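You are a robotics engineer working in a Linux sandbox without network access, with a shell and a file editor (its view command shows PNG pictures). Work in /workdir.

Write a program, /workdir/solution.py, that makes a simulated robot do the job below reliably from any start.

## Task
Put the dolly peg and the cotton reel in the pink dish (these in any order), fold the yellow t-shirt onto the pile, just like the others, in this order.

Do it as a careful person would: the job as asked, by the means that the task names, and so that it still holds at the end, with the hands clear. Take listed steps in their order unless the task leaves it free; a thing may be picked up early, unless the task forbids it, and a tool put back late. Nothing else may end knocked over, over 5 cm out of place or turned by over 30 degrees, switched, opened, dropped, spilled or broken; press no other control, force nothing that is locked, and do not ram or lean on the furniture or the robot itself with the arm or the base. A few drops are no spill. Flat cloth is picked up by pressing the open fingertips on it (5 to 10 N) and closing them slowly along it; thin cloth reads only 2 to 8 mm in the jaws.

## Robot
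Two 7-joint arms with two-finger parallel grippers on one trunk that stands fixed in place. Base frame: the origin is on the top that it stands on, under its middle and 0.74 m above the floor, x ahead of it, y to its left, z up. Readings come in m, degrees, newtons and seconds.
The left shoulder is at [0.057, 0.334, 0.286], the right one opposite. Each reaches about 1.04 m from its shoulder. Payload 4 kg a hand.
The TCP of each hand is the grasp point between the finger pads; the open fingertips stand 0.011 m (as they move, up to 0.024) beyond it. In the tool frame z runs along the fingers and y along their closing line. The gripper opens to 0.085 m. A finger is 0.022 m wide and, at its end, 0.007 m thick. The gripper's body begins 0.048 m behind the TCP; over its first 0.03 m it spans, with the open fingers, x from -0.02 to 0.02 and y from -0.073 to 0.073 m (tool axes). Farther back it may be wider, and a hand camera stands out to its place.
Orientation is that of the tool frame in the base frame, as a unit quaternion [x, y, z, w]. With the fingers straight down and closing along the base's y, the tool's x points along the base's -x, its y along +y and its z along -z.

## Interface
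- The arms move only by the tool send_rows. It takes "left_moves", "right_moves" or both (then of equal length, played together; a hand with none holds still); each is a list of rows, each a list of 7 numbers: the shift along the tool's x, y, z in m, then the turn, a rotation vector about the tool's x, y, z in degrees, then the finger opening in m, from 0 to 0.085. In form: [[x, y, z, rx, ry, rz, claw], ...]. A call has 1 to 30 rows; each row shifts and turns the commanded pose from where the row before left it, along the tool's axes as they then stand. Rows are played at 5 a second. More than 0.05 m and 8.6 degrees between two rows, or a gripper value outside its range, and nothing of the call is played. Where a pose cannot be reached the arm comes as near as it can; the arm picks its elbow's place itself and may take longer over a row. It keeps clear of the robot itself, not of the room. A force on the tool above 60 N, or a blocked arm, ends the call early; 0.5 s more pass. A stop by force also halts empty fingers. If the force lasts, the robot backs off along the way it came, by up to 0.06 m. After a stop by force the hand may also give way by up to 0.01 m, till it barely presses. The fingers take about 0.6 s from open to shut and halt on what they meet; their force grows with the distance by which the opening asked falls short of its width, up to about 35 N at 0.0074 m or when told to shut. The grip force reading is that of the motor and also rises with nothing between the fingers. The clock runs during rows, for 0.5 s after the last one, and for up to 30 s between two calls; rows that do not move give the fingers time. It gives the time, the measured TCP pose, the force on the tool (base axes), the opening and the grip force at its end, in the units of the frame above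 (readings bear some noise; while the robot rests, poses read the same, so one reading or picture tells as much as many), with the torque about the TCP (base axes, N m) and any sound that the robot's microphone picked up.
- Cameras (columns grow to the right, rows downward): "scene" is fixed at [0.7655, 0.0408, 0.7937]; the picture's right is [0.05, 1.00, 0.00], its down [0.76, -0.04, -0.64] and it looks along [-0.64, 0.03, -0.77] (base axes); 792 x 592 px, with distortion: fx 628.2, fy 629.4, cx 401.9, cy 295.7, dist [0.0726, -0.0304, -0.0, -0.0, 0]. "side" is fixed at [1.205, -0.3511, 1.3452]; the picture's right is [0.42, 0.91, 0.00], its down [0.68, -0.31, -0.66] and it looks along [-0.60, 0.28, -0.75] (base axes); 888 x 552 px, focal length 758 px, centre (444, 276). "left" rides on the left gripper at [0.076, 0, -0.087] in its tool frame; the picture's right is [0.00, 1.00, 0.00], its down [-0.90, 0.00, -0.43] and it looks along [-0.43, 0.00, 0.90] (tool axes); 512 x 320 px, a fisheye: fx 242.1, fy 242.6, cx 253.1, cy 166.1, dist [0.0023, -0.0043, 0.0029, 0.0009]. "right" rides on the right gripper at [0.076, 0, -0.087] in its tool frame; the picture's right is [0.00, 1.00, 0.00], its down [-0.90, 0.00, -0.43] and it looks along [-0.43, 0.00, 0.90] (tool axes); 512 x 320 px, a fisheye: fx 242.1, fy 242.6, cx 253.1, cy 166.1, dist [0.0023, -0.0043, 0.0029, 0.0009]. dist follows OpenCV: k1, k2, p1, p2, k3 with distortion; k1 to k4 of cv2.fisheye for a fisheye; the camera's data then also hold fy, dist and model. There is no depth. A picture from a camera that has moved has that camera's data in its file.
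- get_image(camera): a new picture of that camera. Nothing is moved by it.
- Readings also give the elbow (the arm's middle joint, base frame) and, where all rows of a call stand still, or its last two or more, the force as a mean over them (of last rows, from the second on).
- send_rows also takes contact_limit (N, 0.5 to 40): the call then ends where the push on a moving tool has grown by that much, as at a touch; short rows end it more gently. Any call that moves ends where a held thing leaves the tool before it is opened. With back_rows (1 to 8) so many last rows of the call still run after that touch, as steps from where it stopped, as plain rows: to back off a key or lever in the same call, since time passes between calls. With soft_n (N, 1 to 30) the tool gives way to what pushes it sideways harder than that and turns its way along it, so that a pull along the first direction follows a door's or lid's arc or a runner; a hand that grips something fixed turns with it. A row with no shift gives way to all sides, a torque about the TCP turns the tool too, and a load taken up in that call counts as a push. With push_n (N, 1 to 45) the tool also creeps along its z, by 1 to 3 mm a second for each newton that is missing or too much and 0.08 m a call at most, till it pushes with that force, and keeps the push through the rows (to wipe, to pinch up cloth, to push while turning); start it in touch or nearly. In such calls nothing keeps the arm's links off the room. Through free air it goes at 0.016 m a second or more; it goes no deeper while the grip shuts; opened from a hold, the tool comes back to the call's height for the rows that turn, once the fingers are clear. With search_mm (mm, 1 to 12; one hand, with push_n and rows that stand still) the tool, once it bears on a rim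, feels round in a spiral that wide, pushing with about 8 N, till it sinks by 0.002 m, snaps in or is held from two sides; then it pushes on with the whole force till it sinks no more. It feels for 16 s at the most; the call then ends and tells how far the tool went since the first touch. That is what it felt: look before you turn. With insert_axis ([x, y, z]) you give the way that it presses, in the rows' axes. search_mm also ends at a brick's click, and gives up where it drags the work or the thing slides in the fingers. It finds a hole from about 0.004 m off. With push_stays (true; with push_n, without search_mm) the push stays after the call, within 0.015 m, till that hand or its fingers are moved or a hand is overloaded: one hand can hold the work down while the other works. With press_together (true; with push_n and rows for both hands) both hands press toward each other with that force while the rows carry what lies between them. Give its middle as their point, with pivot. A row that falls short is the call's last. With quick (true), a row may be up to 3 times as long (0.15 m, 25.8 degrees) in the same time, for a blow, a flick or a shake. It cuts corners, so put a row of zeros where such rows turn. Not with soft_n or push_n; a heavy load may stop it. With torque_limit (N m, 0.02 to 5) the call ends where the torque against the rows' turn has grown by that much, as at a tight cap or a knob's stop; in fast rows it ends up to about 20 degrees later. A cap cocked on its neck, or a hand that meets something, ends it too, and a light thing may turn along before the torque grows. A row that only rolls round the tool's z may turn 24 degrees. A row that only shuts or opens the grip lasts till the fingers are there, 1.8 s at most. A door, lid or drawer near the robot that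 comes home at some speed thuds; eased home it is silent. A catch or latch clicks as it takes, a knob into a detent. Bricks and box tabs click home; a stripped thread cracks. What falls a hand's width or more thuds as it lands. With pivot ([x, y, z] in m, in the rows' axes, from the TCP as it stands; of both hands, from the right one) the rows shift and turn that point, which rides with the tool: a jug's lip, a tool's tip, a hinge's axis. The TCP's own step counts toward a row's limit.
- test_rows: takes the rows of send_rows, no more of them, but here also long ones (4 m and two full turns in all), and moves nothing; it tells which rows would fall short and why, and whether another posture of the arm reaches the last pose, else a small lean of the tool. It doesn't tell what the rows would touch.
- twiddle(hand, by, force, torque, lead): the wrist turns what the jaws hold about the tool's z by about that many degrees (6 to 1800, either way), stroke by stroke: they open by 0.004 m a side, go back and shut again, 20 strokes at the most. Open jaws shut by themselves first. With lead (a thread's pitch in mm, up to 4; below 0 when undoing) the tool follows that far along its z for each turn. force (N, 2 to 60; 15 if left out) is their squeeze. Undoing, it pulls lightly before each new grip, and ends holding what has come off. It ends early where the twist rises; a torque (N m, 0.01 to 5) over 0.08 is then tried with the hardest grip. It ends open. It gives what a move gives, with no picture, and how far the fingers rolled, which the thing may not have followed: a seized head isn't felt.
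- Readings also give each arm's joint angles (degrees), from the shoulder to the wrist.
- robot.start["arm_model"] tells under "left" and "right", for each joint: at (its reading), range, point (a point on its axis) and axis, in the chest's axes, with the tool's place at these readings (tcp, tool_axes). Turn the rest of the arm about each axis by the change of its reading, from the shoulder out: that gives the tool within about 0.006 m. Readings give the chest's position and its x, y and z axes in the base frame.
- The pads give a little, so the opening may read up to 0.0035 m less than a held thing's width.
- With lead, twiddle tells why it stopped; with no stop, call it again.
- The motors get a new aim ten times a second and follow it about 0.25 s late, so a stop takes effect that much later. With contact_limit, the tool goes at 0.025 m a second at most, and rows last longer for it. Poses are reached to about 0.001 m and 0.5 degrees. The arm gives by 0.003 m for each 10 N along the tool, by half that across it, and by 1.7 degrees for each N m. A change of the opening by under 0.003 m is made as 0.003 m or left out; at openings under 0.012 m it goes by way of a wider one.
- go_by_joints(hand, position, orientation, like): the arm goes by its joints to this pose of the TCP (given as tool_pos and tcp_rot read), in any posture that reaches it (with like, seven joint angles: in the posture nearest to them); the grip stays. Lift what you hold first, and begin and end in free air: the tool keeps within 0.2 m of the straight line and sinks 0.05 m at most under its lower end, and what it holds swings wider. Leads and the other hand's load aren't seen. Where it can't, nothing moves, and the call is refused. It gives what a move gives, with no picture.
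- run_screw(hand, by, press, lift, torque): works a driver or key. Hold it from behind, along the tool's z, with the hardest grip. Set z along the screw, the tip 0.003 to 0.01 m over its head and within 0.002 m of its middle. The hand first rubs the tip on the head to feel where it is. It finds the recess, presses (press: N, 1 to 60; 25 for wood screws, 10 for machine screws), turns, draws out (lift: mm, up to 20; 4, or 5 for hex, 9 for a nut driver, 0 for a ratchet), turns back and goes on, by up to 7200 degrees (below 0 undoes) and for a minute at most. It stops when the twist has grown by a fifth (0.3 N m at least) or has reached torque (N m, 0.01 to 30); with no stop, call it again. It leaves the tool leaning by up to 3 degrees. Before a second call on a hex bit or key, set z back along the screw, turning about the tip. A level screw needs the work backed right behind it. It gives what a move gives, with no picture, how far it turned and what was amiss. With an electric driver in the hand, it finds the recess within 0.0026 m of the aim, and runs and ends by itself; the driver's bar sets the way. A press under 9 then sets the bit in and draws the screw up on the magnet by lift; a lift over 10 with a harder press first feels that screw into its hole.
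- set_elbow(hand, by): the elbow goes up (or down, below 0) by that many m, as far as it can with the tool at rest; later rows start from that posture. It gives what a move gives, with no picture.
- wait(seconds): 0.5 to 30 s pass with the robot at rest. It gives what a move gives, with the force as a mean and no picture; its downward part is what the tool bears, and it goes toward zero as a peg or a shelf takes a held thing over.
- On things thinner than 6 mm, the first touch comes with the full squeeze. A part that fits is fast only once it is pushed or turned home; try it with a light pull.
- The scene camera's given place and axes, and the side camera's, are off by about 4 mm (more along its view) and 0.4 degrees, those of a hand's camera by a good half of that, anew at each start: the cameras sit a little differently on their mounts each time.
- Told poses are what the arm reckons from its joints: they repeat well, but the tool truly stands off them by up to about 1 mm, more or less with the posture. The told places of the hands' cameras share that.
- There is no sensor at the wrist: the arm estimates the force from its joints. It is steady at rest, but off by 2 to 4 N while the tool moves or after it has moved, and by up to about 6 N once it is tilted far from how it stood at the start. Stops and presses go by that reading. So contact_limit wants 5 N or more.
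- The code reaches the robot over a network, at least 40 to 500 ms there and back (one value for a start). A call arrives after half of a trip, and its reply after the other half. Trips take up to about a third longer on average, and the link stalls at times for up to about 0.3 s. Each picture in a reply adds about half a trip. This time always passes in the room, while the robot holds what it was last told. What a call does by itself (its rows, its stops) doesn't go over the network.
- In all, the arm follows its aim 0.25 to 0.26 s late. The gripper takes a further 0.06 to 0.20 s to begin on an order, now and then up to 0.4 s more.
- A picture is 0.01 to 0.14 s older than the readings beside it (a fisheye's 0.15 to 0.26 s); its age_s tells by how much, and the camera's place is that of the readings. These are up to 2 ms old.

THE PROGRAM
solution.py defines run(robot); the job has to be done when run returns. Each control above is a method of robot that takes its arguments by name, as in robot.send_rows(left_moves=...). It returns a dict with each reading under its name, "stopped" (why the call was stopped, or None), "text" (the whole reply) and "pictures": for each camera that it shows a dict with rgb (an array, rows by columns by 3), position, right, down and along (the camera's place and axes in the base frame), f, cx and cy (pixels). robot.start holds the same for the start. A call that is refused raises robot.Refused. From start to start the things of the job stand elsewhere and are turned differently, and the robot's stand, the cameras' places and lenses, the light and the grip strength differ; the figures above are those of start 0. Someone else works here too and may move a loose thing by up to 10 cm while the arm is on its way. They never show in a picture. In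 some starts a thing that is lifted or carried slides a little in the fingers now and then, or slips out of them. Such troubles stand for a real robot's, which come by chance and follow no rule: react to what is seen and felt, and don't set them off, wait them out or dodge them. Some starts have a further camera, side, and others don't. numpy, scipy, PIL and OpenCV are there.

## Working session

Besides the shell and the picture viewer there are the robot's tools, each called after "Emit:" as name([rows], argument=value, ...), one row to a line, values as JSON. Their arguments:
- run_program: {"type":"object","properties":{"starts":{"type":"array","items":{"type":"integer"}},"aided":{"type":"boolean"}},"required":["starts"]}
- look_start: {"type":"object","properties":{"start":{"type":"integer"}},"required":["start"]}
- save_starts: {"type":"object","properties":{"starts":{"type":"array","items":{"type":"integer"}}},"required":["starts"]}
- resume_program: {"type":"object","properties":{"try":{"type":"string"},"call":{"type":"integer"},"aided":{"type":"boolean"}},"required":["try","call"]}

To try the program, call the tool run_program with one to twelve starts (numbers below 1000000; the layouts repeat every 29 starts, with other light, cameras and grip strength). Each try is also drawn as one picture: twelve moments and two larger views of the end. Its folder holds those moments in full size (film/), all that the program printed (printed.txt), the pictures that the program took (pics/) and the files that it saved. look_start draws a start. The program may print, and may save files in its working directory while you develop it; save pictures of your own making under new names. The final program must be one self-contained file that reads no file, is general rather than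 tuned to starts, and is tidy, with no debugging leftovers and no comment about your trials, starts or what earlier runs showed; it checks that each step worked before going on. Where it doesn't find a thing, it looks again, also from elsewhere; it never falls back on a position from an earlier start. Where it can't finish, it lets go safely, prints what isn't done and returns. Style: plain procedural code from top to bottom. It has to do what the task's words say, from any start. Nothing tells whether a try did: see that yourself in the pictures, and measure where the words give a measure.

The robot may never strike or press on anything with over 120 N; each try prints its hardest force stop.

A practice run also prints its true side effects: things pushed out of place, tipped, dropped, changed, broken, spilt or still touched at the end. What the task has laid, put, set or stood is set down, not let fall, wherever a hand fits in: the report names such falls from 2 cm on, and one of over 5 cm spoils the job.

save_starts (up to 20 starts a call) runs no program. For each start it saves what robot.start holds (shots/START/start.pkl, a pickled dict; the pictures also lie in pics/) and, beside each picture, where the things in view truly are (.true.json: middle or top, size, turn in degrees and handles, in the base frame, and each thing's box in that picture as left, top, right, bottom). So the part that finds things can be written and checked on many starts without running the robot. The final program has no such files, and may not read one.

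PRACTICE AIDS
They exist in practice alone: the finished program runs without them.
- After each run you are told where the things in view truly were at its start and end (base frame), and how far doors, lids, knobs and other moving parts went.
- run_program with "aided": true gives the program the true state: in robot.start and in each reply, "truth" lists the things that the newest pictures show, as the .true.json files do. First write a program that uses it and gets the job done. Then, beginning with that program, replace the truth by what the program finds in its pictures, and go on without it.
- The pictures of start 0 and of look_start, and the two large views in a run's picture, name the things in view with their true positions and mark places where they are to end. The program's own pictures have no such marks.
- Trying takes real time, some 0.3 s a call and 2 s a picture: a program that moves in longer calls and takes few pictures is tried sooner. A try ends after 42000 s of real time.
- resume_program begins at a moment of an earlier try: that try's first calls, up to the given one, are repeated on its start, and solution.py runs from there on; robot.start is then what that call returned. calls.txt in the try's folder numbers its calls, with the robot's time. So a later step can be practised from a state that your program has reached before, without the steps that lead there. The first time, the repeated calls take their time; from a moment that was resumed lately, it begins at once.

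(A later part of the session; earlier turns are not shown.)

```bash
cd /workdir && sed -n 1,300p sol/4_cloth.py
```

```text
# ---------------------------------------------------------------- handling cloth

PINCH = 0.04  # opening with which the fingertips are pressed on the cloth
SLOWLY, AT_ONCE = np.array([1, 0.75, 0.5, 0]), np.array([1, 0])  # how they shut from there
TIME_ALLOWED = 750  # no new attempt at spreading the shirt begins after so many seconds


def settle(choices, extras):
    """For each hand the least strained of its poses, given the other's; and their cost."""
    poses = {hand: easiest(hand, choices[hand], raised(rest_pose(OTHER[hand]), 9), extras)[0] for hand in choices}
    costs = {}
    for hand in [*choices] * 2:
        poses[hand], costs[hand] = easiest(hand, choices[hand], poses[OTHER[hand]], extras)
    return poses, sum(costs.values())


def plan_pair(spots, heading, routes, orders, skews=(0,), splay=0, tilt=(0, 0)):
    """Cost and poses for both hands to pinch two spots, and their ways from there.

    A route lists places, each with the hand's turn by then. The two pinches are turned apart by
    the splay and each may be askew by one of the skews (degrees), which the hand undoes as it
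    rises. A tilt makes one fingertip bear first.
    """
    skew, pitch = (grid.ravel() for grid in np.meshgrid(np.radians(skews), PITCHES))
    starts = []
    for hands in orders:
        for flips in ((0, 0), (0, 1), (1, 0), (1, 1)):
            choices, square = {}, {}
            for hand, spot, flip, apart in zip(hands, spots, flips, np.radians([-splay, splay])):
                outward = bearing(spot[:2] - SHOULDER[hand][:2])
                roll = wrap(heading - outward, np.pi)
                square[hand] = outward + roll - flip * np.pi * np.sign(roll)
                headings = square[hand] + apart + skew
                ahead, closing = unit(headings).T, unit(headings + np.pi / 2).T
                lean = pitch[:, None] * ahead + np.linalg.norm(tilt) * np.sign(closing @ tilt)[:, None] * closing
                choices[hand] = np.c_[np.tile(spot, (len(skew), 1)), headings, lean]
            takes, cost = settle(choices, 0.8 * skew ** 2)
            ways = {hand: np.array(route) for hand, route in zip(hands, routes)}
            for hand, way in ways.items():
                risen = np.minimum(np.maximum.accumulate(way[:, 2]) / 0.2, 1)
                way[:, 3] += takes[hand][3] + risen * (square[hand] - takes[hand][3])
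            starts.append((cost + 0.02 * sum((takes[hand][3] - now[hand][3]) ** 2 for hand in hands), takes, ways))
    best = (np.inf,)
    for cost, takes, ways in sorted(starts, key=lambda entry: entry[0]):
        if cost < best[0]:
            tracks = plan({hand: [(target, None) for target in way] for hand, way in ways.items()}, takes)
            cost += max(sum(strain(hand, tracks[hand][k, :6], tracks[OTHER[hand]][k, :6])[0] for hand in HANDS)
                        for k in range(len(tracks["left"])))
            cost += 0.3 * sum((tracks[hand][-1, 4:6] ** 2).sum() for hand in HANDS)
            best = min(best, (cost, takes, ways), key=lambda entry: entry[0])
    log('pair %.2f' % best[0], *[f'{h} {best[1][h]} -> {best[2][h][-1]}' for h in best[1]])
    return best


def out_of_way(hand, points):
    """A pose for a free hand, near its rest pose but well to the side of some points."""
    poses = np.array([rest_pose(hand) + [x, SIDE[hand] * y, 0, SIDE[hand] * y, 0, 0]
                      for x in (-0.04, 0, 0.08) for y in np.arange(0, 0.5, 0.04)])
    gaps = poses[:, None, :2] - np.array(points)
    gaps = np.hypot(0.5 * gaps[..., 0], np.maximum(SIDE[hand] * gaps[..., 1], 0)).min(axis=1)
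    wish = 20 * np.maximum(0.38 - gaps, 0) ** 2 + 0.3 * np.linalg.norm(poses - rest_pose(hand), axis=1)
    return easiest(hand, poses, raised(rest_pose(OTHER[hand]), 9), wish)[0]


def backed(pose, height):
    """A pose drawn back along its fingers to a height."""
    axis = rotation(pose).apply([0, 0, 1])[0]
    return np.r_[pose[:3] + axis * (height - pose[2]) / axis[2], pose[3:]]


def holding(hands):
    return all(now["grip"][hand] == 0 and width_in(hand) > 0.001 for hand in hands)


def press_and_shut(robot, poses, opening, steps):
    """Press the open fingertips on the cloth and shut them in steps; gives the poses that caught none."""
    move(robot, {hand: [(at_height(now[hand], max(now[hand][2], 0.04)), None), (raised(pose, 0.085), opening),
                        (raised(pose, 0.011 * np.linalg.norm(pose[4:])), opening)] for hand, pose in poses.items()})
    set_grip(robot, {hand: opening * steps for hand in poses}, push_n=8)
    return {hand: pose for hand, pose in poses.items() if width_in(hand) < 0.0015}


def pinch(robot, poses, opening=PINCH):
    """Pinch flat cloth, farther in after a miss; true if all these hands have some."""
    for _ in range(3):
        poses = {hand: pose + [*(0.012 * unit(bearing(now["cloth"] - pose[:2]))), 0, 0, 0, 0]
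                 for hand, pose in press_and_shut(robot, poses, opening, SLOWLY).items()}
        if not poses:
            return True
    return False


def pinch_corner(robot, hand, spot, outward, height):
    """Pinch loose cloth, from other sides and farther in after a miss; true if the hand has some."""
    for turn, inset, deeper, steps in ((0, 0, 0, AT_ONCE), (70, 0.008, 0.002, SLOWLY), (-55, 0.022, 0.003, SLOWLY)):
        poses = level_poses([*(spot - inset * unit(outward)), height - deeper], outward + np.radians(turn + np.arange(-24, 25, 12)))
        if not press_and_shut(robot, {hand: easiest(hand, poses)[0]}, PINCH, steps):
            return True
    return False


def let_go(robot, hands, sweep=(0, 0)):
    """Open the fingers where they are, brush them along by a sweep and draw them back."""
    set_grip(robot, {hand: [0.03] for hand in hands})
    swept = {hand: now[hand] + [*sweep, 0, 0, 0, 0] for hand in hands}
    clear = {hand: backed(pose, pose[2] + 0.04) for hand, pose in swept.items()}
    move(robot, {hand: [(swept[hand], None), (clear[hand], None), (raised(clear[hand], 0.07), None)] for hand in hands})


def carry(robot, ways, pace=0.045):
    """Take held cloth along ways of bare targets; true if it is still held at their ends."""
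    held = [hand for hand in ways if holding([hand])]
    move(robot, {hand: [(target, None) for target in way] for hand, way in ways.items()}, pace)
    return not now["reply"]["stopped"] and holding(held)


def lay_down(robot, ways, pace, sweep):
    """Carry cloth to the ends of the ways and let go, brushing the pinched edge onward."""
    onward = unit(bearing(sum(way[-1] - way[-2] for way in ways.values())))
    if not carry(robot, ways, pace):
        return False
    show(robot, 'down')
    let_go(robot, HANDS, sweep * onward)
    return True


def put_down(robot):
    """After a mishap, trail whatever is still held onto the table and let go of it."""
    held = [hand for hand in HANDS if holding([hand])]
    x, y = now["work"]
    if any(now[hand][2] > 0.1 for hand in held):
        ys = {hand: np.clip(now[hand][1], y - 0.2, y + 0.2) for hand in held}
        carry(robot, {hand: [at_height(now[hand][:3], 0.56), [x + 0.17, ys[hand], 0.56], [x + 0.17, ys[hand], 0.42],
                             [x - 0.09, ys[hand], 0.03]] for hand in held})
    low = [hand for hand in HANDS if hand in held or now[hand][2] < 0.1]
    if low:
        let_go(robot, low)


# ---------------------------------------------------------------- seeing the shirt

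# Half the flat shirt, across from its middle and down from its shoulders.
HALF = np.array([(0, 0.018), (0.05, 0), (0.146, 0.022), (0.255, 0.076), (0.215, 0.166), (0.15, 0.14), (0.15, 0.42)])
FOLD = 0.087  # the side folds lie this far from the middle
ONE_SIDE_FOLDED = np.r_[[(-0.05, 0)], HALF, [(0.1, 0.42), (-FOLD, 0.42), (-FOLD, 0.008)]]
HUNG_BY_SLEEVES = np.array([(0.23, 0), (0.22, 0.045), (0.155, 0.075), (0.155, 0.32)])


def cloth_in(pictures, centre, height=0.005):
    """The view from above around a centre, pieced from pictures, and the shirt's mask in it."""
    view = from_above(pictures[0], centre, 0.44, height, 0.002)
    for picture in pictures[1:]:
        more, missing = from_above(picture, centre, 0.44, height, 0.002), ~view["seen"]
        for key in ("rgb", "hsv", "known", "seen"):
            view[key][missing] = more[key][missing]
    parts = blobs(view, grown(view, grown(view, coloured(view, "yellow"), -0.004), 0.004), 0.004)
    mask = np.zeros(view["known"].shape, np.uint8)
    for part in parts:
        printed = coloured(view, "blue") & (cv2.fillConvexPoly(0 * mask, cv2.convexHull(rim_of(part)), 1) > 0)
        part |= grown(view, grown(view, part | printed, 0.004), -0.004) & grown(view, printed, 0.008)
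        cv2.drawContours(mask, [rim_of(part)], 0, 1, -1)
    if parts:
        now["cloth"] = view["xy"][parts[0]].mean(axis=0)
    return view, mask > 0


def rim_of(mask):
    return max(cv2.findContours(mask.astype(np.uint8), cv2.RETR_EXTERNAL, cv2.CHAIN_APPROX_NONE)[0], key=len)


def look_over(robot, centre, height, level=0.005):
    """The view from above and the shirt's mask, from as many places as it takes to show all of it."""
    pictures, aim = [], np.array(centre)
    for _ in range(3):
        hand = nearest_hand(aim)
        aside = out_of_way(OTHER[hand], [aim])
        move(robot, {hand: [(look_pose(hand, aim, height, aside)[0], 0.0)], OTHER[hand]: [(aside, 0.0)]})
        unwind(robot)
        pictures.append(take_picture(robot, hand))
        view, mask = cloth_in(pictures, centre, level)
        cut = grown(view, mask, 0.008) & ~view["seen"]
        if cut.sum() < 15:
            break
        aim = (aim + view["xy"][cut].mean(axis=0)) / 2
    return view, mask


def corner_of(view, mask, direction, inset):
    """A spot just inside the mask's farthest point in a direction, and the corner's direction."""
    points = view["xy"][mask]
    tip = points[np.argmax(points @ direction)]
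    outward = bearing(tip - points[np.linalg.norm(points - tip, axis=1) < 0.045].mean(axis=0))
    return tip - inset * unit(outward), outward


def farthest_corner(view, mask, start):
    points = view["xy"][mask] - start
    return corner_of(view, mask, unit(bearing(points[np.argmax(np.linalg.norm(points, axis=1))])), 0.019)


def notch_of(view, mask):
    """A spot just inside the deepest notch of a heap, where its layers part."""
    outline = rim_of(mask)
    hull = cv2.convexHull(outline)
    column, row = max(outline[:, 0], key=lambda point: cv2.pointPolygonTest(hull, point.astype(float), True))
    outward = bearing(view["xy"][row, column] - view["xy"][mask].mean(axis=0))
    return view["xy"][row, column] - V["notch"] * unit(outward), outward


def side_spots(view, mask, frame, far, corners):
    """The spots to pinch the sleeve and the hem corner that are expected at two places, or None."""
    spots = []
    for corner, direction, reach, inset in zip(corners, ((0.94, -0.34), (0.6, 0.8)), (0.09, 0.15), (0.026, 0.022)):
        close = mask & (np.linalg.norm(view["xy"] - place(frame, corner * far), axis=-1) < reach)
        close &= view["xy"][..., 0] < now["table"][1][0] - 0.006
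        if not close.any():
            return None
        spots.append(corner_of(view, close, place((0, frame[1]), direction * far), inset)[0])
    return np.array(spots) if np.linalg.norm(spots[0] - spots[1]) > 0.21 else None


def find_side(view, mask, near):
    """How well the shirt's far side lies spread out, its frame and the spots to pinch its sleeve and hem; or None.

    The collar is looked for on the left if near is 1, and on the right if it is -1.
    """
    coarse = {key: value if key == "cell" else value[::2, ::2] for key, value in view.items()}
    coarse["cell"] *= 2
    far = np.array([-near, 1])
    outline = np.insert(ONE_SIDE_FOLDED, 7, (0.15, 0.3), axis=0) * far
    frame, _ = match(coarse, mask[::2, ::2], outline, np.radians(np.arange(-78, 79, 6) - near * 90), 8)
    frame, fit = match(view, mask, outline, frame[1] + np.radians(np.arange(-4, 4.1, 1)), 8)
    armpit = painted(view, place(frame, np.array([(0.16, 0.155), (0.21, 0.178), (0.16, 0.3)]) * far))
    covered = (armpit & mask).sum() / max(armpit.sum(), 1)
    spots = side_spots(view, mask, frame, far, HALF[[3, 6]])
    if spots is not None: show(robot0(), 'side %d %.2f %.2f %.3f' % (near, fit, covered, np.linalg.norm(spots[0] - spots[1])), view, mask, place(frame, ONE_SIDE_FOLDED * far), spots, cam=near == 1)
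    return None if spots is None or fit < (0.535 if covered < 0.25 else 0.6) else (fit, near, frame, spots)


def find_hung_by_sleeves(view, mask, near):
    """The frame of a shirt that was laid down by both sleeves, and the spots to pinch one side (None if it was not)."""
    outline = np.r_[HUNG_BY_SLEEVES, HUNG_BY_SLEEVES[::-1] * [-1, 1]]
    frame, fit = match(view, mask, outline, np.radians(np.arange(-15, 16, 3)))
    spots = side_spots(view, mask, frame, np.array([-near, 1]), HUNG_BY_SLEEVES[[0, 3]])
    if fit > 0.75: show(robot0(), 'tee %.2f' % fit, view, mask, place(frame, outline), spots, cam=False)
    return frame, spots if fit > V["tee"] else None


def find_laid(view, mask, near):
    """The frame of a shirt, as told by its folded side, and the length of that side."""
    far, points = np.array([-near, 1]), view["xy"][mask]
    frame = (points.mean(axis=0), -near * np.pi / 2)
    for _ in range(2):
        across, along = (local(frame, points) * far).T
        ends = np.percentile(along[across <= np.percentile(across, 25)], [0.5, 99.5])
        marks = np.linspace(ends[0] + 0.04, ends[1] - 0.04, 16)
        edge = np.polyfit(marks, [across[np.abs(along - mark) < 0.004].min(initial=1) for mark in marks], 1)
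        collar, hem = place(frame, np.c_[np.polyval(edge, ends) + FOLD, ends] * far)
        frame = (collar, bearing(hem - collar))
    return frame, ends[1] - ends[0]


def print_shows(view, mask, frame, size):
    """Whether some of the print on the shirt's chest shows within a rectangle."""
    red, _, blue = np.moveaxis(view["rgb"], -1, 0)
    log('print', (mask & view["known"] & (blue > 0.7 * red) & (gap_to(frame, size, view["xy"]) < 0)).sum())
    return (mask & view["known"] & (blue > 0.7 * red) & (gap_to(frame, size, view["xy"]) < 0)).sum() > 8


# ---------------------------------------------------------------- spreading the shirt

def choose_work_place():
    """Keep where the shirt's middle will lie, and the hands for its collar end and its hem."""
    low, high = now["table"]
    side = np.sign(now["pile"][0][1] - (low[1] + high[1]) / 2)
    y = side * min(0.02, (side * place(now["pile"], rectangle(PILE_SIZE))[:, 1]).min() - 0.255)
    if abs(y) > 0.2:
        y = np.sign(y) * max(abs(y), 0.36)  # the near sleeve has to pass the arm's base
    now["work"] = np.array([np.clip(high[0] - 0.258, 0.21 if abs(y) < 0.08 else 0.25, 0.27), y])
    now["hands"] = HANDS if y > -0.2 else HANDS[::-1]


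def hang_and_lay(ends, swing=False):
    """Routes that hang the shirt up in front of the table and draw it inward, to two places.

    A swing inward and out again lets a tucked flap fall open first.
    """
    front = now["table"][1][0]
    out = min(front + 0.1, now["room"][1][0] - 0.07)
    low = 0.5 if out < front + 0.05 else 0.3
    steps = [(front - 0.12, 0.56), (out, 0.56)] + [(x, max(low, 0.42)) for x in (out, 0.25, out) if swing] + [(out, low)]
    routes = []
    for x, y in ends:
        drop = x - ends[:, 0].min()
        routes.append([[ahead, y, height - drop] for ahead, height in steps]
                      + [[0.4 * out + 0.6 * ends[:, 0].min() + 0.7 * drop, y, 0.2 - 0.7 * drop], [x, y, 0.02]])
    return routes
```

```bash
cd /workdir && sed -n 300,580p sol/4_cloth.py
```

```text
def trail(robot, spot, outward, height):
    """Hang the shirt from a spot and trail its end on the table; gives its far corner, or None."""
    (first, second), (x, y) = now["hands"], now["work"]
    side = SIDE[first]
    start, end = np.array([[x + 0.08, y - side * 0.22], [x + 0.08, y + side * 0.28]])
    aside = out_of_way(second, [spot, start])
    height += PILE_TOP * (gap_to(now["pile"], PACKET_SIZE, spot) < 0.02)
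    move(robot, {first: [(at_height(now[first], max(now[first][2], 0.2)), None)], second: [(aside, None)]})
    unwind(robot)
    way = [[*spot, 0.15], [*(0.6 * spot + 0.4 * start), 0.42], [*start, 0.56], [*end, 0.2]]
    if not (pinch_corner(robot, first, spot, outward, height) and carry(robot, {first: way})):
        return None
    view, mask = cloth_in([look_at(robot, second, start + [0, side * 0.19], 0.4)], now["work"], 0.01)
    mask &= side * (end[1] - view["xy"][..., 1]) > 0.05
    if mask.any(): show(robot, 'trail %.3f' % np.linalg.norm(farthest_corner(view, mask, now[first][:2])[0] - now[first][:2]), view, mask, spots=[farthest_corner(view, mask, now[first][:2])[0], now[first][:2]])
    return farthest_corner(view, mask, now[first][:2]) if mask.any() else None


def draw_out(robot, spot, outward, height):
    """Trail the shirt from one far corner after another till it lies long; take both its ends and lay it down."""
    (first, second), (x, y) = now["hands"], now["work"]
    for wanted in (0.3, 0.28, 0.26, 0):
        corner = trail(robot, spot, outward, height)
        if corner is None:
            return
        (spot, outward), height = corner, 0.01
        if np.linalg.norm(spot - now[first][:2]) > wanted:
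            break
        carry(robot, {first: [[x + 0.08, y + SIDE[first] * 0.2, 0.03]]})
        let_go(robot, [first])
    if pinch_corner(robot, second, spot, outward, 0.008):
        span = min(np.linalg.norm(now[first][:2] - now[second][:2]) + 0.3 * now[first][2] - 0.02, 0.45)
        routes = hang_and_lay(np.array([[max(x - 0.09, 0.15), y + SIDE[hand] * span / 2] for hand in HANDS]))
        carry(robot, {hand: [raised(now[hand][:3], 0.09), *route] for hand, route in zip(HANDS, routes)})


def fold_over(frame, sign, grips):
    """Routes that lay a side of the shirt over its middle, for fingertips at two places on it."""
    return [[[*place(frame, [sign * (FOLD + 0.005), along]), max(0.9 * (across - FOLD), 0.01) + 0.008],
             [*place(frame, [sign * (2 * FOLD - across), along]), 0.018]] for across, along in grips]


def lay_flat(robot, frame, spots, swing):
    """Hang the shirt by a sleeve and a hem corner, lay it flat the other way up and fold that side in."""
    near, (x, y) = SIDE[now["hands"][0]], now["work"]
    grips = np.array([V["sleeve"], V["hem"]])
    goal = (np.array([x, y + near * 0.21]), -near * np.pi / 2)
    turn = wrap(goal[1] - frame[1])
    routes = [[[*spot, 0.1, 0]] + [[*point, turn] for point in lay + fold] for spot, lay, fold in
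              zip(spots, hang_and_lay(place(goal, grips * [near, 1]), swing), fold_over(goal, near, grips))]
    _, takes, ways = plan_pair(np.c_[spots, [0.008] * 2], frame[1], routes, [now["hands"]])
    log('grips', grips.ravel(), 'goal', goal, 'spots', np.ravel(spots))
    if pinch(robot, takes) and carry(robot, {hand: way[:-4] for hand, way in ways.items()}):
        if carry(robot, {hand: way[-4:-2] for hand, way in ways.items()}):
            show(robot, 'laid')
            return lay_down(robot, {hand: way[-2:] for hand, way in ways.items()}, 0.03, V["sweep1"])
    return False


def spread(robot, view, mask, laid):
    """Take the next step that brings a crumpled shirt nearer to lying flat; true if that was to lay it flat."""
    central = abs(now["work"][1]) < 0.15  # there the shirt may lie either way round
    near, middle = SIDE[now["hands"][0]], view["xy"][mask].mean(axis=0)
    corner, outward = farthest_corner(view, mask, middle)
    if np.linalg.norm(corner - middle) < 0.13:
        draw_out(robot, *notch_of(view, mask), 0.018)
        return False
    sides = [side for side in (find_side(view, mask, way) for way in (1, -1)) if side]
    if sides:
        _, way, frame, spots = max(sides, key=lambda side: side[0])
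        same_hem_corner = laid and np.linalg.norm(spots[1] - now["work"] + [0.06, near * 0.2]) < 0.045
        if same_hem_corner or way != near and not central:
            corner, outward, spots = spots[0], bearing(spots[0] - middle), None
        else:
            now["hands"] = HANDS[::int(way)]
    else:
        frame, spots = find_hung_by_sleeves(view, mask, near if central else -near)
    if spots is None:
        draw_out(robot, corner, outward, 0.009)
        return False
    return lay_flat(robot, frame, spots, swing=V["swing"])


# ---------------------------------------------------------------- folding

def time_left():
    return now["reply"]["time"] < TIME_ALLOWED


def fold_far_side(robot, frame, spots, excess):
    """Draw the shirt outward by its open side and fold that in, abreast of the other fold."""
    far = -SIDE[now["hands"][0]]
    grips = np.array([(V["far"][0] + excess / 2, 0.085), (V["far"][1], 0.404)])
    shift = max(min(now["table"][1][0] - 0.17, 0.33) - place(frame, [0, 0.21])[0], 0.03)
    goal = (frame[0] + [shift, 0], frame[1])
    routes = [[[*point, 0] for point in ([*spot, 0.018], [*place(goal, grip * [far, 1]), 0.018], *fold)]
              for spot, grip, fold in zip(spots, grips, fold_over(goal, far, grips))]
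    _, takes, ways = plan_pair(np.c_[spots, [0.008] * 2], frame[1], routes, [now["hands"]])
    now["shirt"] = (place(goal, [0, 0.21]), goal[1])
    return pinch(robot, takes) and lay_down(robot, ways, 0.035, V["sweep1"])


def fold_sides(robot, view, mask):
    """Spread the shirt face down, as often as it takes, and fold both its sides in."""
    laid, wanted = False, V["whole"]
    while mask.any() and time_left() and not any(holding([hand]) for hand in HANDS):
        near, spots = SIDE[now["hands"][0]], None
        if laid:
            wanted -= 0.015
            frame, length = find_laid(view, mask, near)
            fit = overlap(view, mask, place(frame, ONE_SIDE_FOLDED * [-near, 1]))
            spots = side_spots(view, mask, frame, np.array([-near, 1]), HALF[[3, 6]]) if fit > 0.66 else None
            show(robot, 'near %.2f %.3f' % (fit, length), view, mask, place(frame, ONE_SIDE_FOLDED * [-near, 1]), spots)
        if spots is None:
            laid = spread(robot, view, mask, laid)
        else:
            excess = np.linalg.norm(spots[0] - frame[0]) - 0.245
            face_up = print_shows(view, mask, (place(frame, [0, 0.18]), frame[1]), (0.15, 0.16))
            log('LOOK whole %.2f/%.2f up %d L %.3f excess %.3f' % (fit, wanted, face_up, length, excess), (local(frame, spots) * [-near, 1]).ravel(), np.degrees(frame[1]))
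            if face_up or fit < wanted or length < 0.39 or not -0.033 < excess < 0.023:
                laid = lay_flat(robot, frame, spots, swing=V["swing"] and fit < 0.8)
            elif fold_far_side(robot, frame, spots, excess):
                return True
            else:
                laid = False
        put_down(robot)
        view, mask = look_over(robot, now["work"] + [0.06, 0], 0.52)
    return False


def measure(view, mask, like):
    """Frame at the middle of a folded shirt, turned about like another, its size and how square it is."""
    points = view["xy"][mask]
    angle = like[1] + wrap(box_of(points)[0][1] - like[1], np.pi / 2)
    low, high = np.percentile(local((0, angle), points), [0.5, 99.5], axis=0)
    return (place((0, angle), (low + high) / 2), angle), high - low, len(points) * view["cell"] ** 2 / np.prod(high - low)


def look_at_folded(robot, height, level, lengths):
    """The points and the size of the partly folded shirt if it is square and of such a length, else None."""
    view, mask = look_over(robot, now["shirt"][0], height, level)
    if not mask.any():
        return None
    now["shirt"], size, fill = measure(view, mask, now["shirt"])
    show(robot, 'folded %.3f %.3f %.2f' % (*size, fill), view, mask, place(now["shirt"], rectangle(size)))
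    if fill > 0.8 and 0.15 < size[0] < V["wide"] and lengths[0] < size[1] < lengths[1]:
        return view["xy"][mask], size
    return None


def fold_in_half(robot):
    """Draw the strip within reach of both hands and lay its hem just short of its collar end."""
    for _ in range(3):
        strip = look_at_folded(robot, 0.5, 0.008, (0.37, 0.46))
        if strip is None:
            return False
        box, (width, length) = now["shirt"], strip[1]
        across, along = local(box, strip[0]).T
        sides = np.percentile(across[np.abs(along - length / 2 + 0.03) < 0.015], [1, 99]) + [V["hemin"], -V["hemin"]]
        spots = [(side, along[np.abs(across - side) < 0.012].max() - 0.024) for side in sides]
        aside, pull = abs(place(box, [0, -length / 2])[1]), 0
        while aside - pull > 0.335 or aside - pull > V["aside"] and gap_to(
                now["pile"], PACKET_SIZE, place(box, [(side, pull + 0.03) for side in (-0.09, 0, 0.09)])).min() > 0.015:
            pull += 0.01
        middle = np.percentile(across[along < 0.06 - length / 2], [1, 99]).mean()
        routes = []
        for sign, spot in zip((-1, 1), spots):
            start = np.add(spot, [0, pull])
            goal = np.array([middle + sign * V["hemspan"], pull - length / 2 + V["short"]])
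            route = [(*spot, 0.075), (*start, 0.075)] if pull else [(*(spot - np.array([0, 0.01])), 0.025)]
            route += [(*(start + share * (goal - start)), height)
                      for share, height in ((0.25, 0.12), (0.5, 0.155), (0.75, 0.115), (1, 0.024))]
            routes.append([[*place(box, step[:2]), step[2], 0] for step in route])
        _, takes, ways = plan_pair(np.c_[place(box, spots), [0.01] * 2], box[1] + np.pi / 2, routes,
                                   [HANDS, HANDS[::-1]], (-30, -15, 0, 15, 30))
        if pinch(robot, takes) and lay_down(robot, ways, 0.035, V["sweep2"]):
            now["shirt"] = (place(box, [0, pull - length / 4]), box[1])
            return True
        put_down(robot)
    return False


def routes_to_pile(box, length, grip, hands_apart):
    """Routes that lift the folded shirt by its collar end and draw it onto the pile, collar up."""
    pile, hang = now["pile"], length - grip - V["open"] / 2
    turn, top = wrap(pile[1] + np.pi - box[1]), PILE_TOP + hang + 0.07
    steps = [(place(box, [0, grip - length / 2 + along]), height, 0) for along, height in ((0.03, 0.05), (0.075, 0.085))]
    begin, first, last = place(box, [0, length / 2 - 0.02]), PACKET_SIZE[1] / 2 + 0.03, length / 2 - hang + V["back"]
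    steps += [(begin + share * (place(pile, [0, first]) - begin), top, turn * min(1.5 * share, 1))
              for share in np.linspace(0, 1, 7)]
    steps += [(place(pile, [0, first + share * (last - first)]), PILE_TOP + V["endz"] + rise * (hang - 0.025), turn)
              for share, rise in ((0, 1), (0.37, 0.85), (0.68, 0.55), (0.9, 0.17), (1, 0))]
    return [[[*place((point, box[1] + by), [sign * hands_apart / 2, 0]), height, by] for point, height, by in steps]
            for sign in (-1, 1)]


def put_on_pile(robot):
    """Pinch both halves at the corners of the collar end and lay the shirt on the pile."""
    for grip, inset, splay, tilt in V["grips"]:
        packet = look_at_folded(robot, 0.42, 0.015, (0.175, 0.26))
        if packet is None:
            return False
        box, (width, length) = now["shirt"], packet[1]
        across, along = local(box, packet[0]).T
        sides = np.percentile(across[along < 0.05 - length / 2], [1, 99]) + [inset, -inset]
        spots = np.array([(side, along[np.abs(across - side) < 0.01].min() + grip) for side in sides])
        log('spots', spots.ravel(), width, length)
        routes = routes_to_pile((place(box, [sides.mean(), 0]), box[1]), length, spots[:, 1].mean() + length / 2,
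                                sides[1] - sides[0])
        _, takes, ways = plan_pair(np.c_[place(box, spots), [0.012] * 2], box[1] + np.pi / 2, routes,
                                   [HANDS, HANDS[::-1]], range(-30, 31, 10), splay, tilt * unit(box[1]))
        if pinch(robot, takes, V["open"]) and carry(robot, {hand: way[:2] for hand, way in ways.items()}, 0.03):
            view, mask = cloth_in([take_picture(robot, hand) for hand in HANDS], box[0])
            bare = ((place(box, [0, 0.025 - length / 2]), box[1]), (width, 0.04))
            under = view["known"] & (gap_to(*bare, view["xy"]) < 0)
            show(robot, 'lifted %d %d' % ((mask & under).sum(), under.sum()), view, mask, place(bare[0], rectangle(bare[1])))
            if (mask & under).sum() <= V["left"] * under.sum():
                if not carry(robot, {hand: way[2:-5] for hand, way in ways.items()}, 0.035): return False
                show(robot, 'over')
                lean = sum(take[4:] for take in takes.values()) @ unit(box[1] - np.pi / 2)  # it hangs off to the other side
                shift = np.outer(lean * np.linspace(0.028, 0.015, 5), [*unit(now["pile"][1] + np.pi / 2), 0, 0])
                log('shift', lean, shift[0])
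                return lay_down(robot, {hand: way[-5:] + shift for hand, way in ways.items()}, 0.025, V["sweep3"])
            lay_down(robot, {hand: [way[0][:3], at_height(takes[hand], 0.024)[:3]] for hand, way in ways.items()}, 0.03, 0.02)
        put_down(robot)
    return False


def push_in(robot, points, axis, sign):
    """Push the folded shirt's points that stand out over one side of the pile back with the open fingers."""
    pile, out = now["pile"], sign * points[:, axis]
    inward = pile[1] + (np.pi / 2 if axis == 0 else np.pi) + (np.pi if sign < 0 else 0)
    beside = np.clip(points[out > out.max() - 0.015, 1 - axis].mean(), -0.035, 0.035)
    edge = max(np.ptp(points[:, axis]), PACKET_SIZE[axis]) / 2
    start, end = place(pile, np.roll([(sign * (out.max() + 0.028), beside), (sign * (edge + 0.012), beside)], axis, axis=1))
    fingers = np.linspace(start, end, 4)[:, None] + np.outer([0.046, -0.046], unit(inward + np.pi / 2))
    if gap_to(now["dish"], DISH_SIZE, fingers).min() < 0.02:
        return False
    poses = level_poses([*end, 0.022], [inward], np.radians(np.arange(-32, 33, 4)))
    poses[:, :2] += 0.022 * poses[:, 4:]  # leaning fingers meet the cloth above their tips
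    back = np.r_[start - end, 0, 0, 0, 0]
    choices = [(*easiest(hand, poses, out_of_way(OTHER[hand], [end]), strain(hand, poses + back, raised(rest_pose(OTHER[hand]), 9))), hand)
               for hand in HANDS]
    pose, cost, hand = min(choices, key=lambda choice: choice[1])
    log('PUSH', axis, sign, hand, pose, back[:2], cost)
    if cost > 2.5:
        return False
    move(robot, {hand: [(at_height(pose + back, 0.13), 0.085)], OTHER[hand]: [(out_of_way(OTHER[hand], [end]), None)]})
    move(robot, {hand: [(pose + back, None)]}, pace=0.03)
    move(robot, {hand: [(pose, None)]}, contact_limit=12)
    show(robot, 'pushed')
    clear = now[hand] - [*(0.02 * unit(inward)), 0, 0, 0, 0]
    move(robot, {hand: [(clear, None), (at_height(clear, 0.15), None)]})
    return True


def square_up(robot):
    """Push in what stands out over the pile's edges; true if the shirt then lies neatly on it."""
    for pushes_left in (3, 2, 1, 0):
        view, mask = look_over(robot, now["pile"][0], 0.42, PILE_TOP + 0.012)
        if not mask.any():
            return False
        points = local(now["pile"], view["xy"][mask])
        over = np.percentile(points, [0.3, 99.7], axis=0) * [[-1], [1]] - np.array(PACKET_SIZE) / 2
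        box, size, fill = measure(view, mask, now["pile"])
        show(robot, 'end %.3f %.3f %.2f' % (*size, fill), view, mask, place(now['pile'], rectangle(PACKET_SIZE)))
        log('END', over.ravel(), np.degrees(box[1] - now['pile'][1]))
        end, axis = np.unravel_index(np.argmax(over), over.shape)
        if not (pushes_left and V["push"] + 0.003 * (3 - pushes_left) < over.max() < 0.06 and push_in(robot, points, axis, 2 * end - 1)):
            break
    off = max(np.abs(over).max(), np.abs(size - PACKET_SIZE).max())
    neat = print_shows(view, mask, box, size - 0.03) and fill > 0.85 and off < V["off"]
    log('NEAT', neat)
    experiments(robot, box, size)
    return neat
```

```bash
cd /workdir && cat sol/9_run.py; cat sol/dev.py; cat sol/variants.py; cat sol/build.sh; cat tmp/ed.py; cat tmp/ld.py; ls tmp sim runs | head -400 | tr '\n' ' '
```

```text
# ---------------------------------------------------------------- the job

def begin(robot):
    now.clear()
    now.update({"grip": {hand: 0.085 for hand in HANDS}, "gain": {}, "pictures": [], "dish stood": [],
                "table": (np.array([-0.16, -0.4]), np.array([0.5, 0.4])),
                "room": (np.array([-0.2, -0.44]), np.array([0.6, 0.44]))})
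    note(robot.start)


def find_shirt(robot):
    """The view from above and the mask of the shirt, wherever and however it lies, or None."""
    frame = find(robot, "shirt")
    return frame and look_over(robot, frame[0], 0.42, 0.02)


def fold_shirt(robot):
    """Fold the shirt onto the pile, starting over till it lies there neatly."""
    while time_left():
        now["pile"] = now.get("pile") or find_pile(robot)
        seen = find_shirt(robot)
        if now["pile"] is None or seen is None:
            return False
        choose_work_place()
        log('pile', now['pile'][0], np.degrees(now['pile'][1]), 'work', now['work'])
        stood = len(now["dish stood"])
        zone = ((now["work"] + [0.03, 0], np.pi / 2), (0.6, 0.5))
        for _ in range(2):
            make_room(robot, zone, seen[0]["xy"][seen[1]][::20])
        if gap_to(*zone, place(now["dish"], rectangle(DISH_SIZE))).min() < -0.03:
            return False
        if len(now["dish stood"]) > stood:
            seen = find_shirt(robot) or seen
        if fold_sides(robot, *seen) and fold_in_half(robot):
            bring_dish_back(robot, place(now["shirt"], np.mgrid[-0.1:0.11:0.02, -0.12:0.13:0.02].reshape(2, -1).T))
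            now["pile"] = find_pile(robot) or now["pile"]
            if put_on_pile(robot) and square_up(robot):
                return True
        log('AGAIN')
        put_down(robot)
        rest(robot, HANDS)
        now["pictures"] = [take_picture(robot, hand) for hand in HANDS] + now["pictures"][2:]
    return False


def run(robot):
    begin(robot)
    survey(robot)
    log('table', now['table'], now['room'])
    undone = []
    for name in ("reel", "peg"):
        if not put_in_dish(robot, name):
            undone.append(f"the {name} is not in the dish")
    if undone or not fold_shirt(robot):
        undone.append("the t-shirt is not folded onto the pile")
    if "dish" in now and not bring_dish_back(robot):
        undone.append("the dish is not back in its place")
    rest(robot, HANDS)
    print("Not done: " + "; ".join(undone) if undone else "Done.")


import time as _time, json as _json, traceback as _tb
np.set_printoptions(precision=3, suppress=True, linewidth=220)
_T0 = _time.time()
def log(*a):
    with open('log.txt', 'a') as f: print(*a, file=f)
def _truth(r):
    t = r.get('truth')
    return t if isinstance(t, list) else (t or {}).get('things', [])
class Spy:
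    def __init__(s, robot): s.r = robot; s.start = robot.start; s.Refused = robot.Refused; s.n = 0; s.truth = {t['name']: t for t in _truth(robot.start)}
    def __getattr__(s, name):
        def call(**kw):
            import inspect
            who = '/'.join(f.function for f in inspect.stack(0)[1:5] if f.function not in ('move', 'set_grip', '<listcomp>', 'run', '_run'))
            s.n += 1
            if _time.time() - _T0 > V.get('limit', 7000): raise TimeoutError
            try: r = getattr(s.r, name)(**kw)
            except s.Refused as e: log(s.n, name, who, 'REFUSED', e); raise
            for t in _truth(r): s.truth[t['name']] = t
            if V.get('dz') and 'left_tool_pos' in r:
                r = dict(r)
                for h in HANDS: r[h + '_tool_pos'] = [round(a - b, 4) for a, b in zip(r[h + '_tool_pos'], (0, 0, V['dz']))]
            opts = {k: (len(v) if k.endswith('moves') else v) for k, v in kw.items() if k not in ('position', 'orientation', 'like')}
            line = f"{s.n} t={r.get('time', 0):.1f} real={_time.time() - _T0:.0f} {who} {opts}"
            if name == 'get_image':
                with open('state_%03d.json' % s.n, 'w') as f: _json.dump({'poses': {h: now[h].tolist() for h in HANDS}, 'open': {h: width_in(h) for h in HANDS}, 'gain': {h: g.tolist() for h, g in now['gain'].items()}, 'table': np.array(now['table']).tolist(), 'truth': _truth(r), 'who': who}, f)
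            elif 'left_tool_pos' in r:
                for h in HANDS:
                    if h + '_moves' in kw or kw.get('hand') == h:
                        line += f"\n      {h[0]} {r[h + '_tool_pos']} F{r[h + '_force']} o{r[h + '_opening']} g{r[h + '_finger_force']} q{[round(q) for q in r[h + '_joint angles']]}"
                if r['stopped']: line += '\n      STOP ' + str(r['stopped'])
                for l in r['text'].split('\n'):
                    if l and not l.startswith(('time', 'left_', 'right_', 'chest', 'truth')) and 'joints allow' not in l: line += '\n      # ' + l[:300]
            log(line)
            return r
        return call
_run = run
def run(robot):
    global SPY
    SPY = Spy(robot)
    try: _run(SPY)
    except Exception:
        log(_tb.format_exc()); print(_tb.format_exc()[-300:])
import os as _os
START = int(_os.getcwd().split('start')[-1])
V = dict(aside=0.15, notch=0.02, tee=0.86, sleeve=(0.204, 0.085), swing=True, push=0.016, hem=(0.115, 0.41), far=(0.211, 0.118), whole=0.84, wide=0.215, sweep1=0.025, sweep2=0.02, sweep3=0.05, hemin=0.017, hemspan=0.069, short=0.045, grips=((0.027, 0.02, 27, 0.18), (0.022, 0.017, 35, 0.22), (0.024, 0.02, 10, 0.12)), open=0.062, left=0.15, back=-0.005, endz=0.02, off=0.025, exp=())
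exec(open('/workdir/sol/variants.py').read())
def experiments(robot, box, size):
    for kind in V['exp']:
        for sign in (1, -1):
            spot = place(box, [sign * (size[0] / 2 - 0.028), 0.032 - size[1] / 2])
            inner = place(box, [sign * (size[0] / 2 - 0.05), 0.075 - size[1] / 2])
            outer = place(box, [sign * (size[0] / 2 - 0.002), -0.012 - size[1] / 2])
            z = PILE_TOP + (0.009 if kind == 'spread' else 0.014)
            poses = level_poses([*(spot if kind == 'spread' else inner), z], [box[1] - sign * np.radians(-20)], np.radians(np.arange(-32, 33, 4)))
            pose, cost, hand = min([(*easiest(h, poses, out_of_way(OTHER[h], [spot])), h) for h in HANDS], key=lambda c: c[1])
            log('EXP', kind, sign, hand, pose, cost)
            if cost > 1.5: continue
            move(robot, {hand: [(at_height(now[hand], max(now[hand][2], .13)), 0.0), (at_height(pose, 0.13), 0.0)], OTHER[hand]: [(at_height(now[OTHER[hand]], max(now[OTHER[hand]][2], .13)), None), (out_of_way(OTHER[hand], [spot]), None)]})
            if kind == 'spread':
                move(robot, {hand: [(pose, None)]}, pace=0.03)
                set_grip(robot, {hand: [0.04]})
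                move(robot, {hand: [(at_height(pose, 0.13), None)]})
            else:
                end = np.r_[outer, pose[2:]]
                move(robot, {hand: [(raised(pose, 0.015), None), (pose + [*(0.15 * (outer - inner)), 0, 0, 0, 0], None), (end, None), (at_height(end, 0.13), None)]}, pace=0.022)
        view, mask = look_over(robot, now['pile'][0], 0.42, PILE_TOP + 0.012)
        box, size, fill = measure(view, mask, now['pile'])
        show(robot, 'end %s %.3f %.3f %.2f' % (kind, *size, fill), view, mask, place(now['pile'], rectangle(PACKET_SIZE)))
    if V.get('stop'): raise TimeoutError
_shown = [0]
def robot0(): return SPY
def show(robot, tag, view=None, mask=None, outline=None, spots=None, cam=True):
    _shown[0] += 1; name = 'v%02d_%s' % (_shown[0], tag.split()[0])
    if view is not None:
        im = view['rgb'][..., ::-1].copy(); im[~view['known']] //= 2
        im[cv2.Canny(mask.astype('u1') * 255, 1, 2) > 0] = (255, 0, 0)
        if outline is not None: cv2.polylines(im, [((outline - view['xy'][0, 0]) / view['cell'])[:, ::-1].astype('i4')], True, (0, 0, 255), 1)
        for p in ([] if spots is None else spots): cv2.circle(im, tuple(int(v) for v in ((p - view['xy'][0, 0]) / view['cell'])[::-1]), 4, (255, 0, 255), -1)
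        cv2.putText(im, tag, (4, im.shape[0] - 8), 0, .55, (0, 0, 255), 2); cv2.imwrite(name + '_top.png', im)
    if cam:
        spot = np.r_[now['pile'][0] if tag[:3] in ('end', 'ove', 'pus') or tag == 'down' and now['left'][2] > 0.045 else now['work'] + [0.08, 0], 0.1]; best = None
        for cam in ('scene', 'side'):
            c = robot.start['pictures'].get(cam)
            if c:
                d = spot - c['position']; z = d @ c['along']; h, w = c['rgb'].shape[:2]
                room = min((w / 2 - abs(d @ c['right']) / z * c['f']), (h / 2 - abs(d @ c['down']) / z * c['f'])) * z / c['f']
                score = min(room, .33) - .02 * z
                if best is None or score > best[0]: best = (score, cam)
        p = robot.get_image(camera=best[1])['pictures'][best[1]]; cv2.imwrite(name + '_cam.png', p['rgb'][..., ::-1])
    t = SPY.truth.get('yellow t-shirt', {})
    log('SHOW', tag, {k: t.get(k) for k in ('centre', 'own_corners', 'neck', 'lies_open', 'top_z')})

_plan = plan
def plan(ways, start=None):
    if start: return _plan(ways, start)
    tr = _plan(ways); n = len(next(iter(tr.values())))
    for h in tr:
        c = [strain(h, tr[h][k, :6], tr[OTHER[h]][k, :6] if OTHER[h] in tr else None)[0] for k in range(n)]
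        if max(c) > 0.8: log('   STRAIN', h, np.round(max(c), 2), int(np.argmax(c)), '/', n, tr[h][np.argmax(c), :6])
    return tr

V.update(limit=17000, push=0.010)
_k = [16, 18, 20, 21, 23, 24, 25, 27, 28, 10, 11, 0].index(START) if START in (16, 18, 20, 21, 23, 24, 25, 27, 28, 10, 11, 0) else 0
V.update(sweep3=(0.05, 0.065, 0.04)[_k % 3], endz=(0.02, 0.016)[_k // 3 % 2], exp=(('spread', 'brush'), ('brush', 'spread'))[_k % 2])
cd /workdir/sol; cat [1-9]_*.py > /workdir/tmp/clean.py; cat /workdir/tmp/clean.py dev.py > /workdir/solution.py; python -c "import ast;ast.parse(open('/workdir/solution.py').read())"
def sub(fn, old, new):
    fn='/workdir/sol/'+fn
    s=open(fn).read()
    assert s.count(old)==1, (fn, old, s.count(old))
    open(fn,'w').write(s.replace(old,new))
def subdef(fn, name, new):
    fn='/workdir/sol/'+fn
    s=open(fn).read()
    a=s.index('def '+name+'(')
    b=s.find('\n\n\n',a)
    if b<0: b=len(s.rstrip('\n'))
    open(fn,'w').write(s[:a]+new.strip('\n')+s[b:])
import json,glob,cv2,numpy as np,os,sys
G={};exec(compile(open('/workdir/tmp/clean.py').read(),'/workdir/tmp/clean.py','exec'),G);now=G['now']
G['log']=lambda *a:None;G['show']=lambda *a,**k:None;G['robot0']=lambda:None
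src=open('/workdir/sol/dev.py').read();exec([l for l in src.split('\n') if l.startswith('V = ')][0],G)
np.set_printoptions(precision=3,suppress=True,linewidth=200)
def states(d):
    """(call number, state, picture-loader) for the hand pictures of a run"""
    out=[]
    pics=sorted(glob.glob(d+'/pics/*.png'))
    for f in sorted(glob.glob(d+'/state_*.json')):
        out.append((int(f[-8:-5]),json.load(open(f))))
    return out,pics
runs: 003_start13 004_start13 005_start1 005_start10 005_start11 005_start12 005_start2 005_start22 005_start24 005_start3 005_start5 005_start6 005_start8 005_start9 006_start100 006_start129 006_start13 006_start158 006_start187 006_start216 006_start245 006_start274 006_start42 006_start71 007_start2 008_start8 009_start0 009_start1 009_start10 009_start11 009_start13 009_start2 009_start22 009_start26 009_start3 009_start4 009_start6 009_start8 010_start0 010_start1 010_start10 010_start13 010_start2 010_start22 010_start29 010_start3 010_start31 011_start0 011_start1 011_start10 011_start12 011_start13 011_start2 011_start22 011_start3 011_start5 011_start6 011_start7 011_start9 012_start0 012_start1 012_start10 012_start12 012_start13 012_start2 012_start22 012_start3 012_start5 012_start6 012_start7 012_start9 013_start0 013_start1 013_start10 013_start11 013_start13 013_start2 013_start22 013_start3 013_start4 013_start5 013_start6 013_start7 014_start0 014_start1 014_start10 014_start11 014_start13 014_start2 014_start22 014_start3 014_start4 014_start5 014_start6 014_start7 015_start0 015_start10 015_start12 015_start13 015_start14 015_start15 015_start17 015_start19 015_start26 015_start4 015_start8 015_start9 016_start0 017_start1 018_start0 018_start10 018_start11 018_start16 018_start18 018_start20 018_start21 018_start23 018_start24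 018_start25 018_start27 018_start28  sim: cloth.py go.py go2.py go3.py go4.py heap0.npy jit.py many.sh mock.py r6.sh t1.py t2.py t3.py t4.py t5.py t6.py two.sh  tmp: a.png b.png cal.py cam.py cams.py cl.py cl2.py clean.py crop.py d.py data011.pkl data012.pkl data013.pkl data014.pkl e15.py e16.py ed.py ends.py ev.py feas.py feas2.py fin.py fl.png fl.py fs.py fs2.py g.png g1.png g2.png grid.py hf.py k0.txt k1.txt kin.py late.py lay.py layouts.py ld.py lib0.py m.png m0.txt m10.txt m12.txt m13.txt m2.txt m22.txt m7.txt mkdata.py mock mont.py mv.py ne.py ne2.py o.png o2.png ov.sh piles.py pin.py pl.py put.txt seq.py seq2.py seq3.py sol012 sol013 sol014 sol015 sol018 sol_011 states.py strips.py t.py t3_all_0.024.png t3_flap_0.024.png t3_sling_0.017.png t3_sling_0.024.png t4_0_0.png t4_45_45.png t4_90_0.png t4_90_180.png t4_90_90.png t5_0.013.png t5_0.018.png t6_0.png t6_1.png t6_2.png t6_3.png t6_4.png t6_5.png t6_x.png tm.py tr.py xf.py 
```

```bash
cd /workdir && cat tmp/ov.sh; grep -n "set_in_dish" -A2 runs/018_start21/log.txt | cut -c1-230 | head -90
```

```text
b=$1; shift
for s in "$@"; do echo "== $s"; awk '/^[0-9]+ t=/{split($2,a,"=");if(a[2]>0)t=a[2];split($3,r,"=");real=r[2]} /^SHOW (trail|tee|near|folded|lifted|end|side)|^LOOK|^AGAIN|^END|^grips|^PUSH|^NEAT|^shift/{z="";if($2=="end"){match($0,/top_z.: [0-9.]+/);z=" z"substr($0,RSTART+8,RLENGTH-8)};sub(/\{.centre.*/,"");sub(/^SHOW /,"");if($1=="grips")$0="LAY";if($1=="LOOK")$0=$1" "$3" up"$5" L"$7" ex"$9;if($1=="PUSH")$0="PUSH "$2" "$3" "$4" c"substr($NF,1,4);if($1=="shift")$0="lean "substr($2,1,5);if($1=="side"&&$3<0.53)next;if($1=="END"){sub(/\.[0-9]+$/,"")};printf "%s%s@%d | ",$0,z,t}END{print "real",real}' /workdir/runs/${b}_start$s/log.txt; done
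41:22 t=49.5 real=150 set_in_dish/put_in_dish {'right_moves': 3}
42-      r [0.4377, 0.0977, 0.077] F[0.4, 0.6, -1.3] o0.0312 g33.5 q[45, 52, -1, 70, -5, 64, -43]
43:23 t=52.9 real=164 set_in_dish/put_in_dish {'right_moves': 12}
44-      r [0.232, -0.1615, 0.0768] F[0.0, 1.8, 0.0] o0.0312 g33.5 q[35, 23, -7, 135, 0, 29, -23]
45:24 t=0.0 real=167 take_picture/set_in_dish/put_in_dish {'camera': 'right'}
46:25 t=56.0 real=178 lower/set_in_dish/put_in_dish {'right_moves': 1, 'contact_limit': 8}
47-      r [0.2335, -0.1628, 0.0331] F[-0.6, 0.3, 0.5] o0.0312 g33.9 q[36, 31, -6, 138, 1, 18, -23]
48:26 t=57.3 real=183 set_in_dish/put_in_dish {'right_moves': 2}
49-      r [0.2333, -0.1625, 0.0328] F[-1.3, -0.3, 0.9] o0.0424 g0.1 q[36, 31, -6, 138, 1, 18, -23]
50:27 t=59.6 real=190 set_in_dish/put_in_dish {'right_moves': 5}
51-      r [0.2333, -0.1619, 0.1534] F[-0.9, 1.1, -0.1] o0.0 g25.3 q[33, 10, -9, 130, -2, 47, -21]
52-28 t=62.0 real=199 rest/put_in_dish {'right_moves': 8}
--
74:41 t=79.5 real=262 set_in_dish/put_in_dish {'right_moves': 3}
75-      r [0.3728, -0.0658, 0.075] F[0.1, 1.1, -0.1] o0.0148 g33.8 q[30, 44, -3, 92, -9, 63, -23]
76:42 t=82.2 real=276 set_in_dish/put_in_dish {'right_moves': 10}
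77-      r [0.1938, -0.1836, 0.0762] F[-1.0, 1.9, -0.8] o0.0148 g33.5 q[48, 29, -15, 131, 20, 44, 0]
78:43 t=0.0 real=278 take_picture/set_in_dish/put_in_dish {'camera': 'right'}
79:44 t=84.1 real=285 lower/set_in_dish/put_in_dish {'right_moves': 2, 'contact_limit': 8}
80-      r [0.1937, -0.1831, 0.0725] F[-1.3, 3.0, 0.4] o0.0148 g33.8 q[48, 30, -15, 132, 20, 43, -1]
81-      STOP stopped in row 1 (right hand): the force on the tool changed by as much as was asked; the commanded pose now lies on the row's line, as far along as the tool got
--
83:45 t=85.1 real=290 lower/set_in_dish/put_in_dish {'right_moves': 1}
84-      r [0.1932, -0.1827, 0.0725] F[1.0, 2.2, 12.0] o0.0148 g34.3 q[48, 30, -15, 132, 20, 44, -1]
85:46 t=86.9 real=297 set_in_dish/put_in_dish {'right_moves': 2}
86-      r [0.1932, -0.1828, 0.0726] F[-0.7, 2.4, 0.5] o0.026 g0.0 q[48, 30, -15, 132, 20, 43, -1]
87:47 t=88.5 real=303 set_in_dish/put_in_dish {'right_moves': 4}
88-      r [0.192, -0.1826, 0.1485] F[-0.8, 2.1, -0.9] o0.0148 g33.4 q[44, 18, -19, 127, 14, 59, 6]
89-48 t=91.7 real=322 rest/put_in_dish {'right_moves': 12}
```

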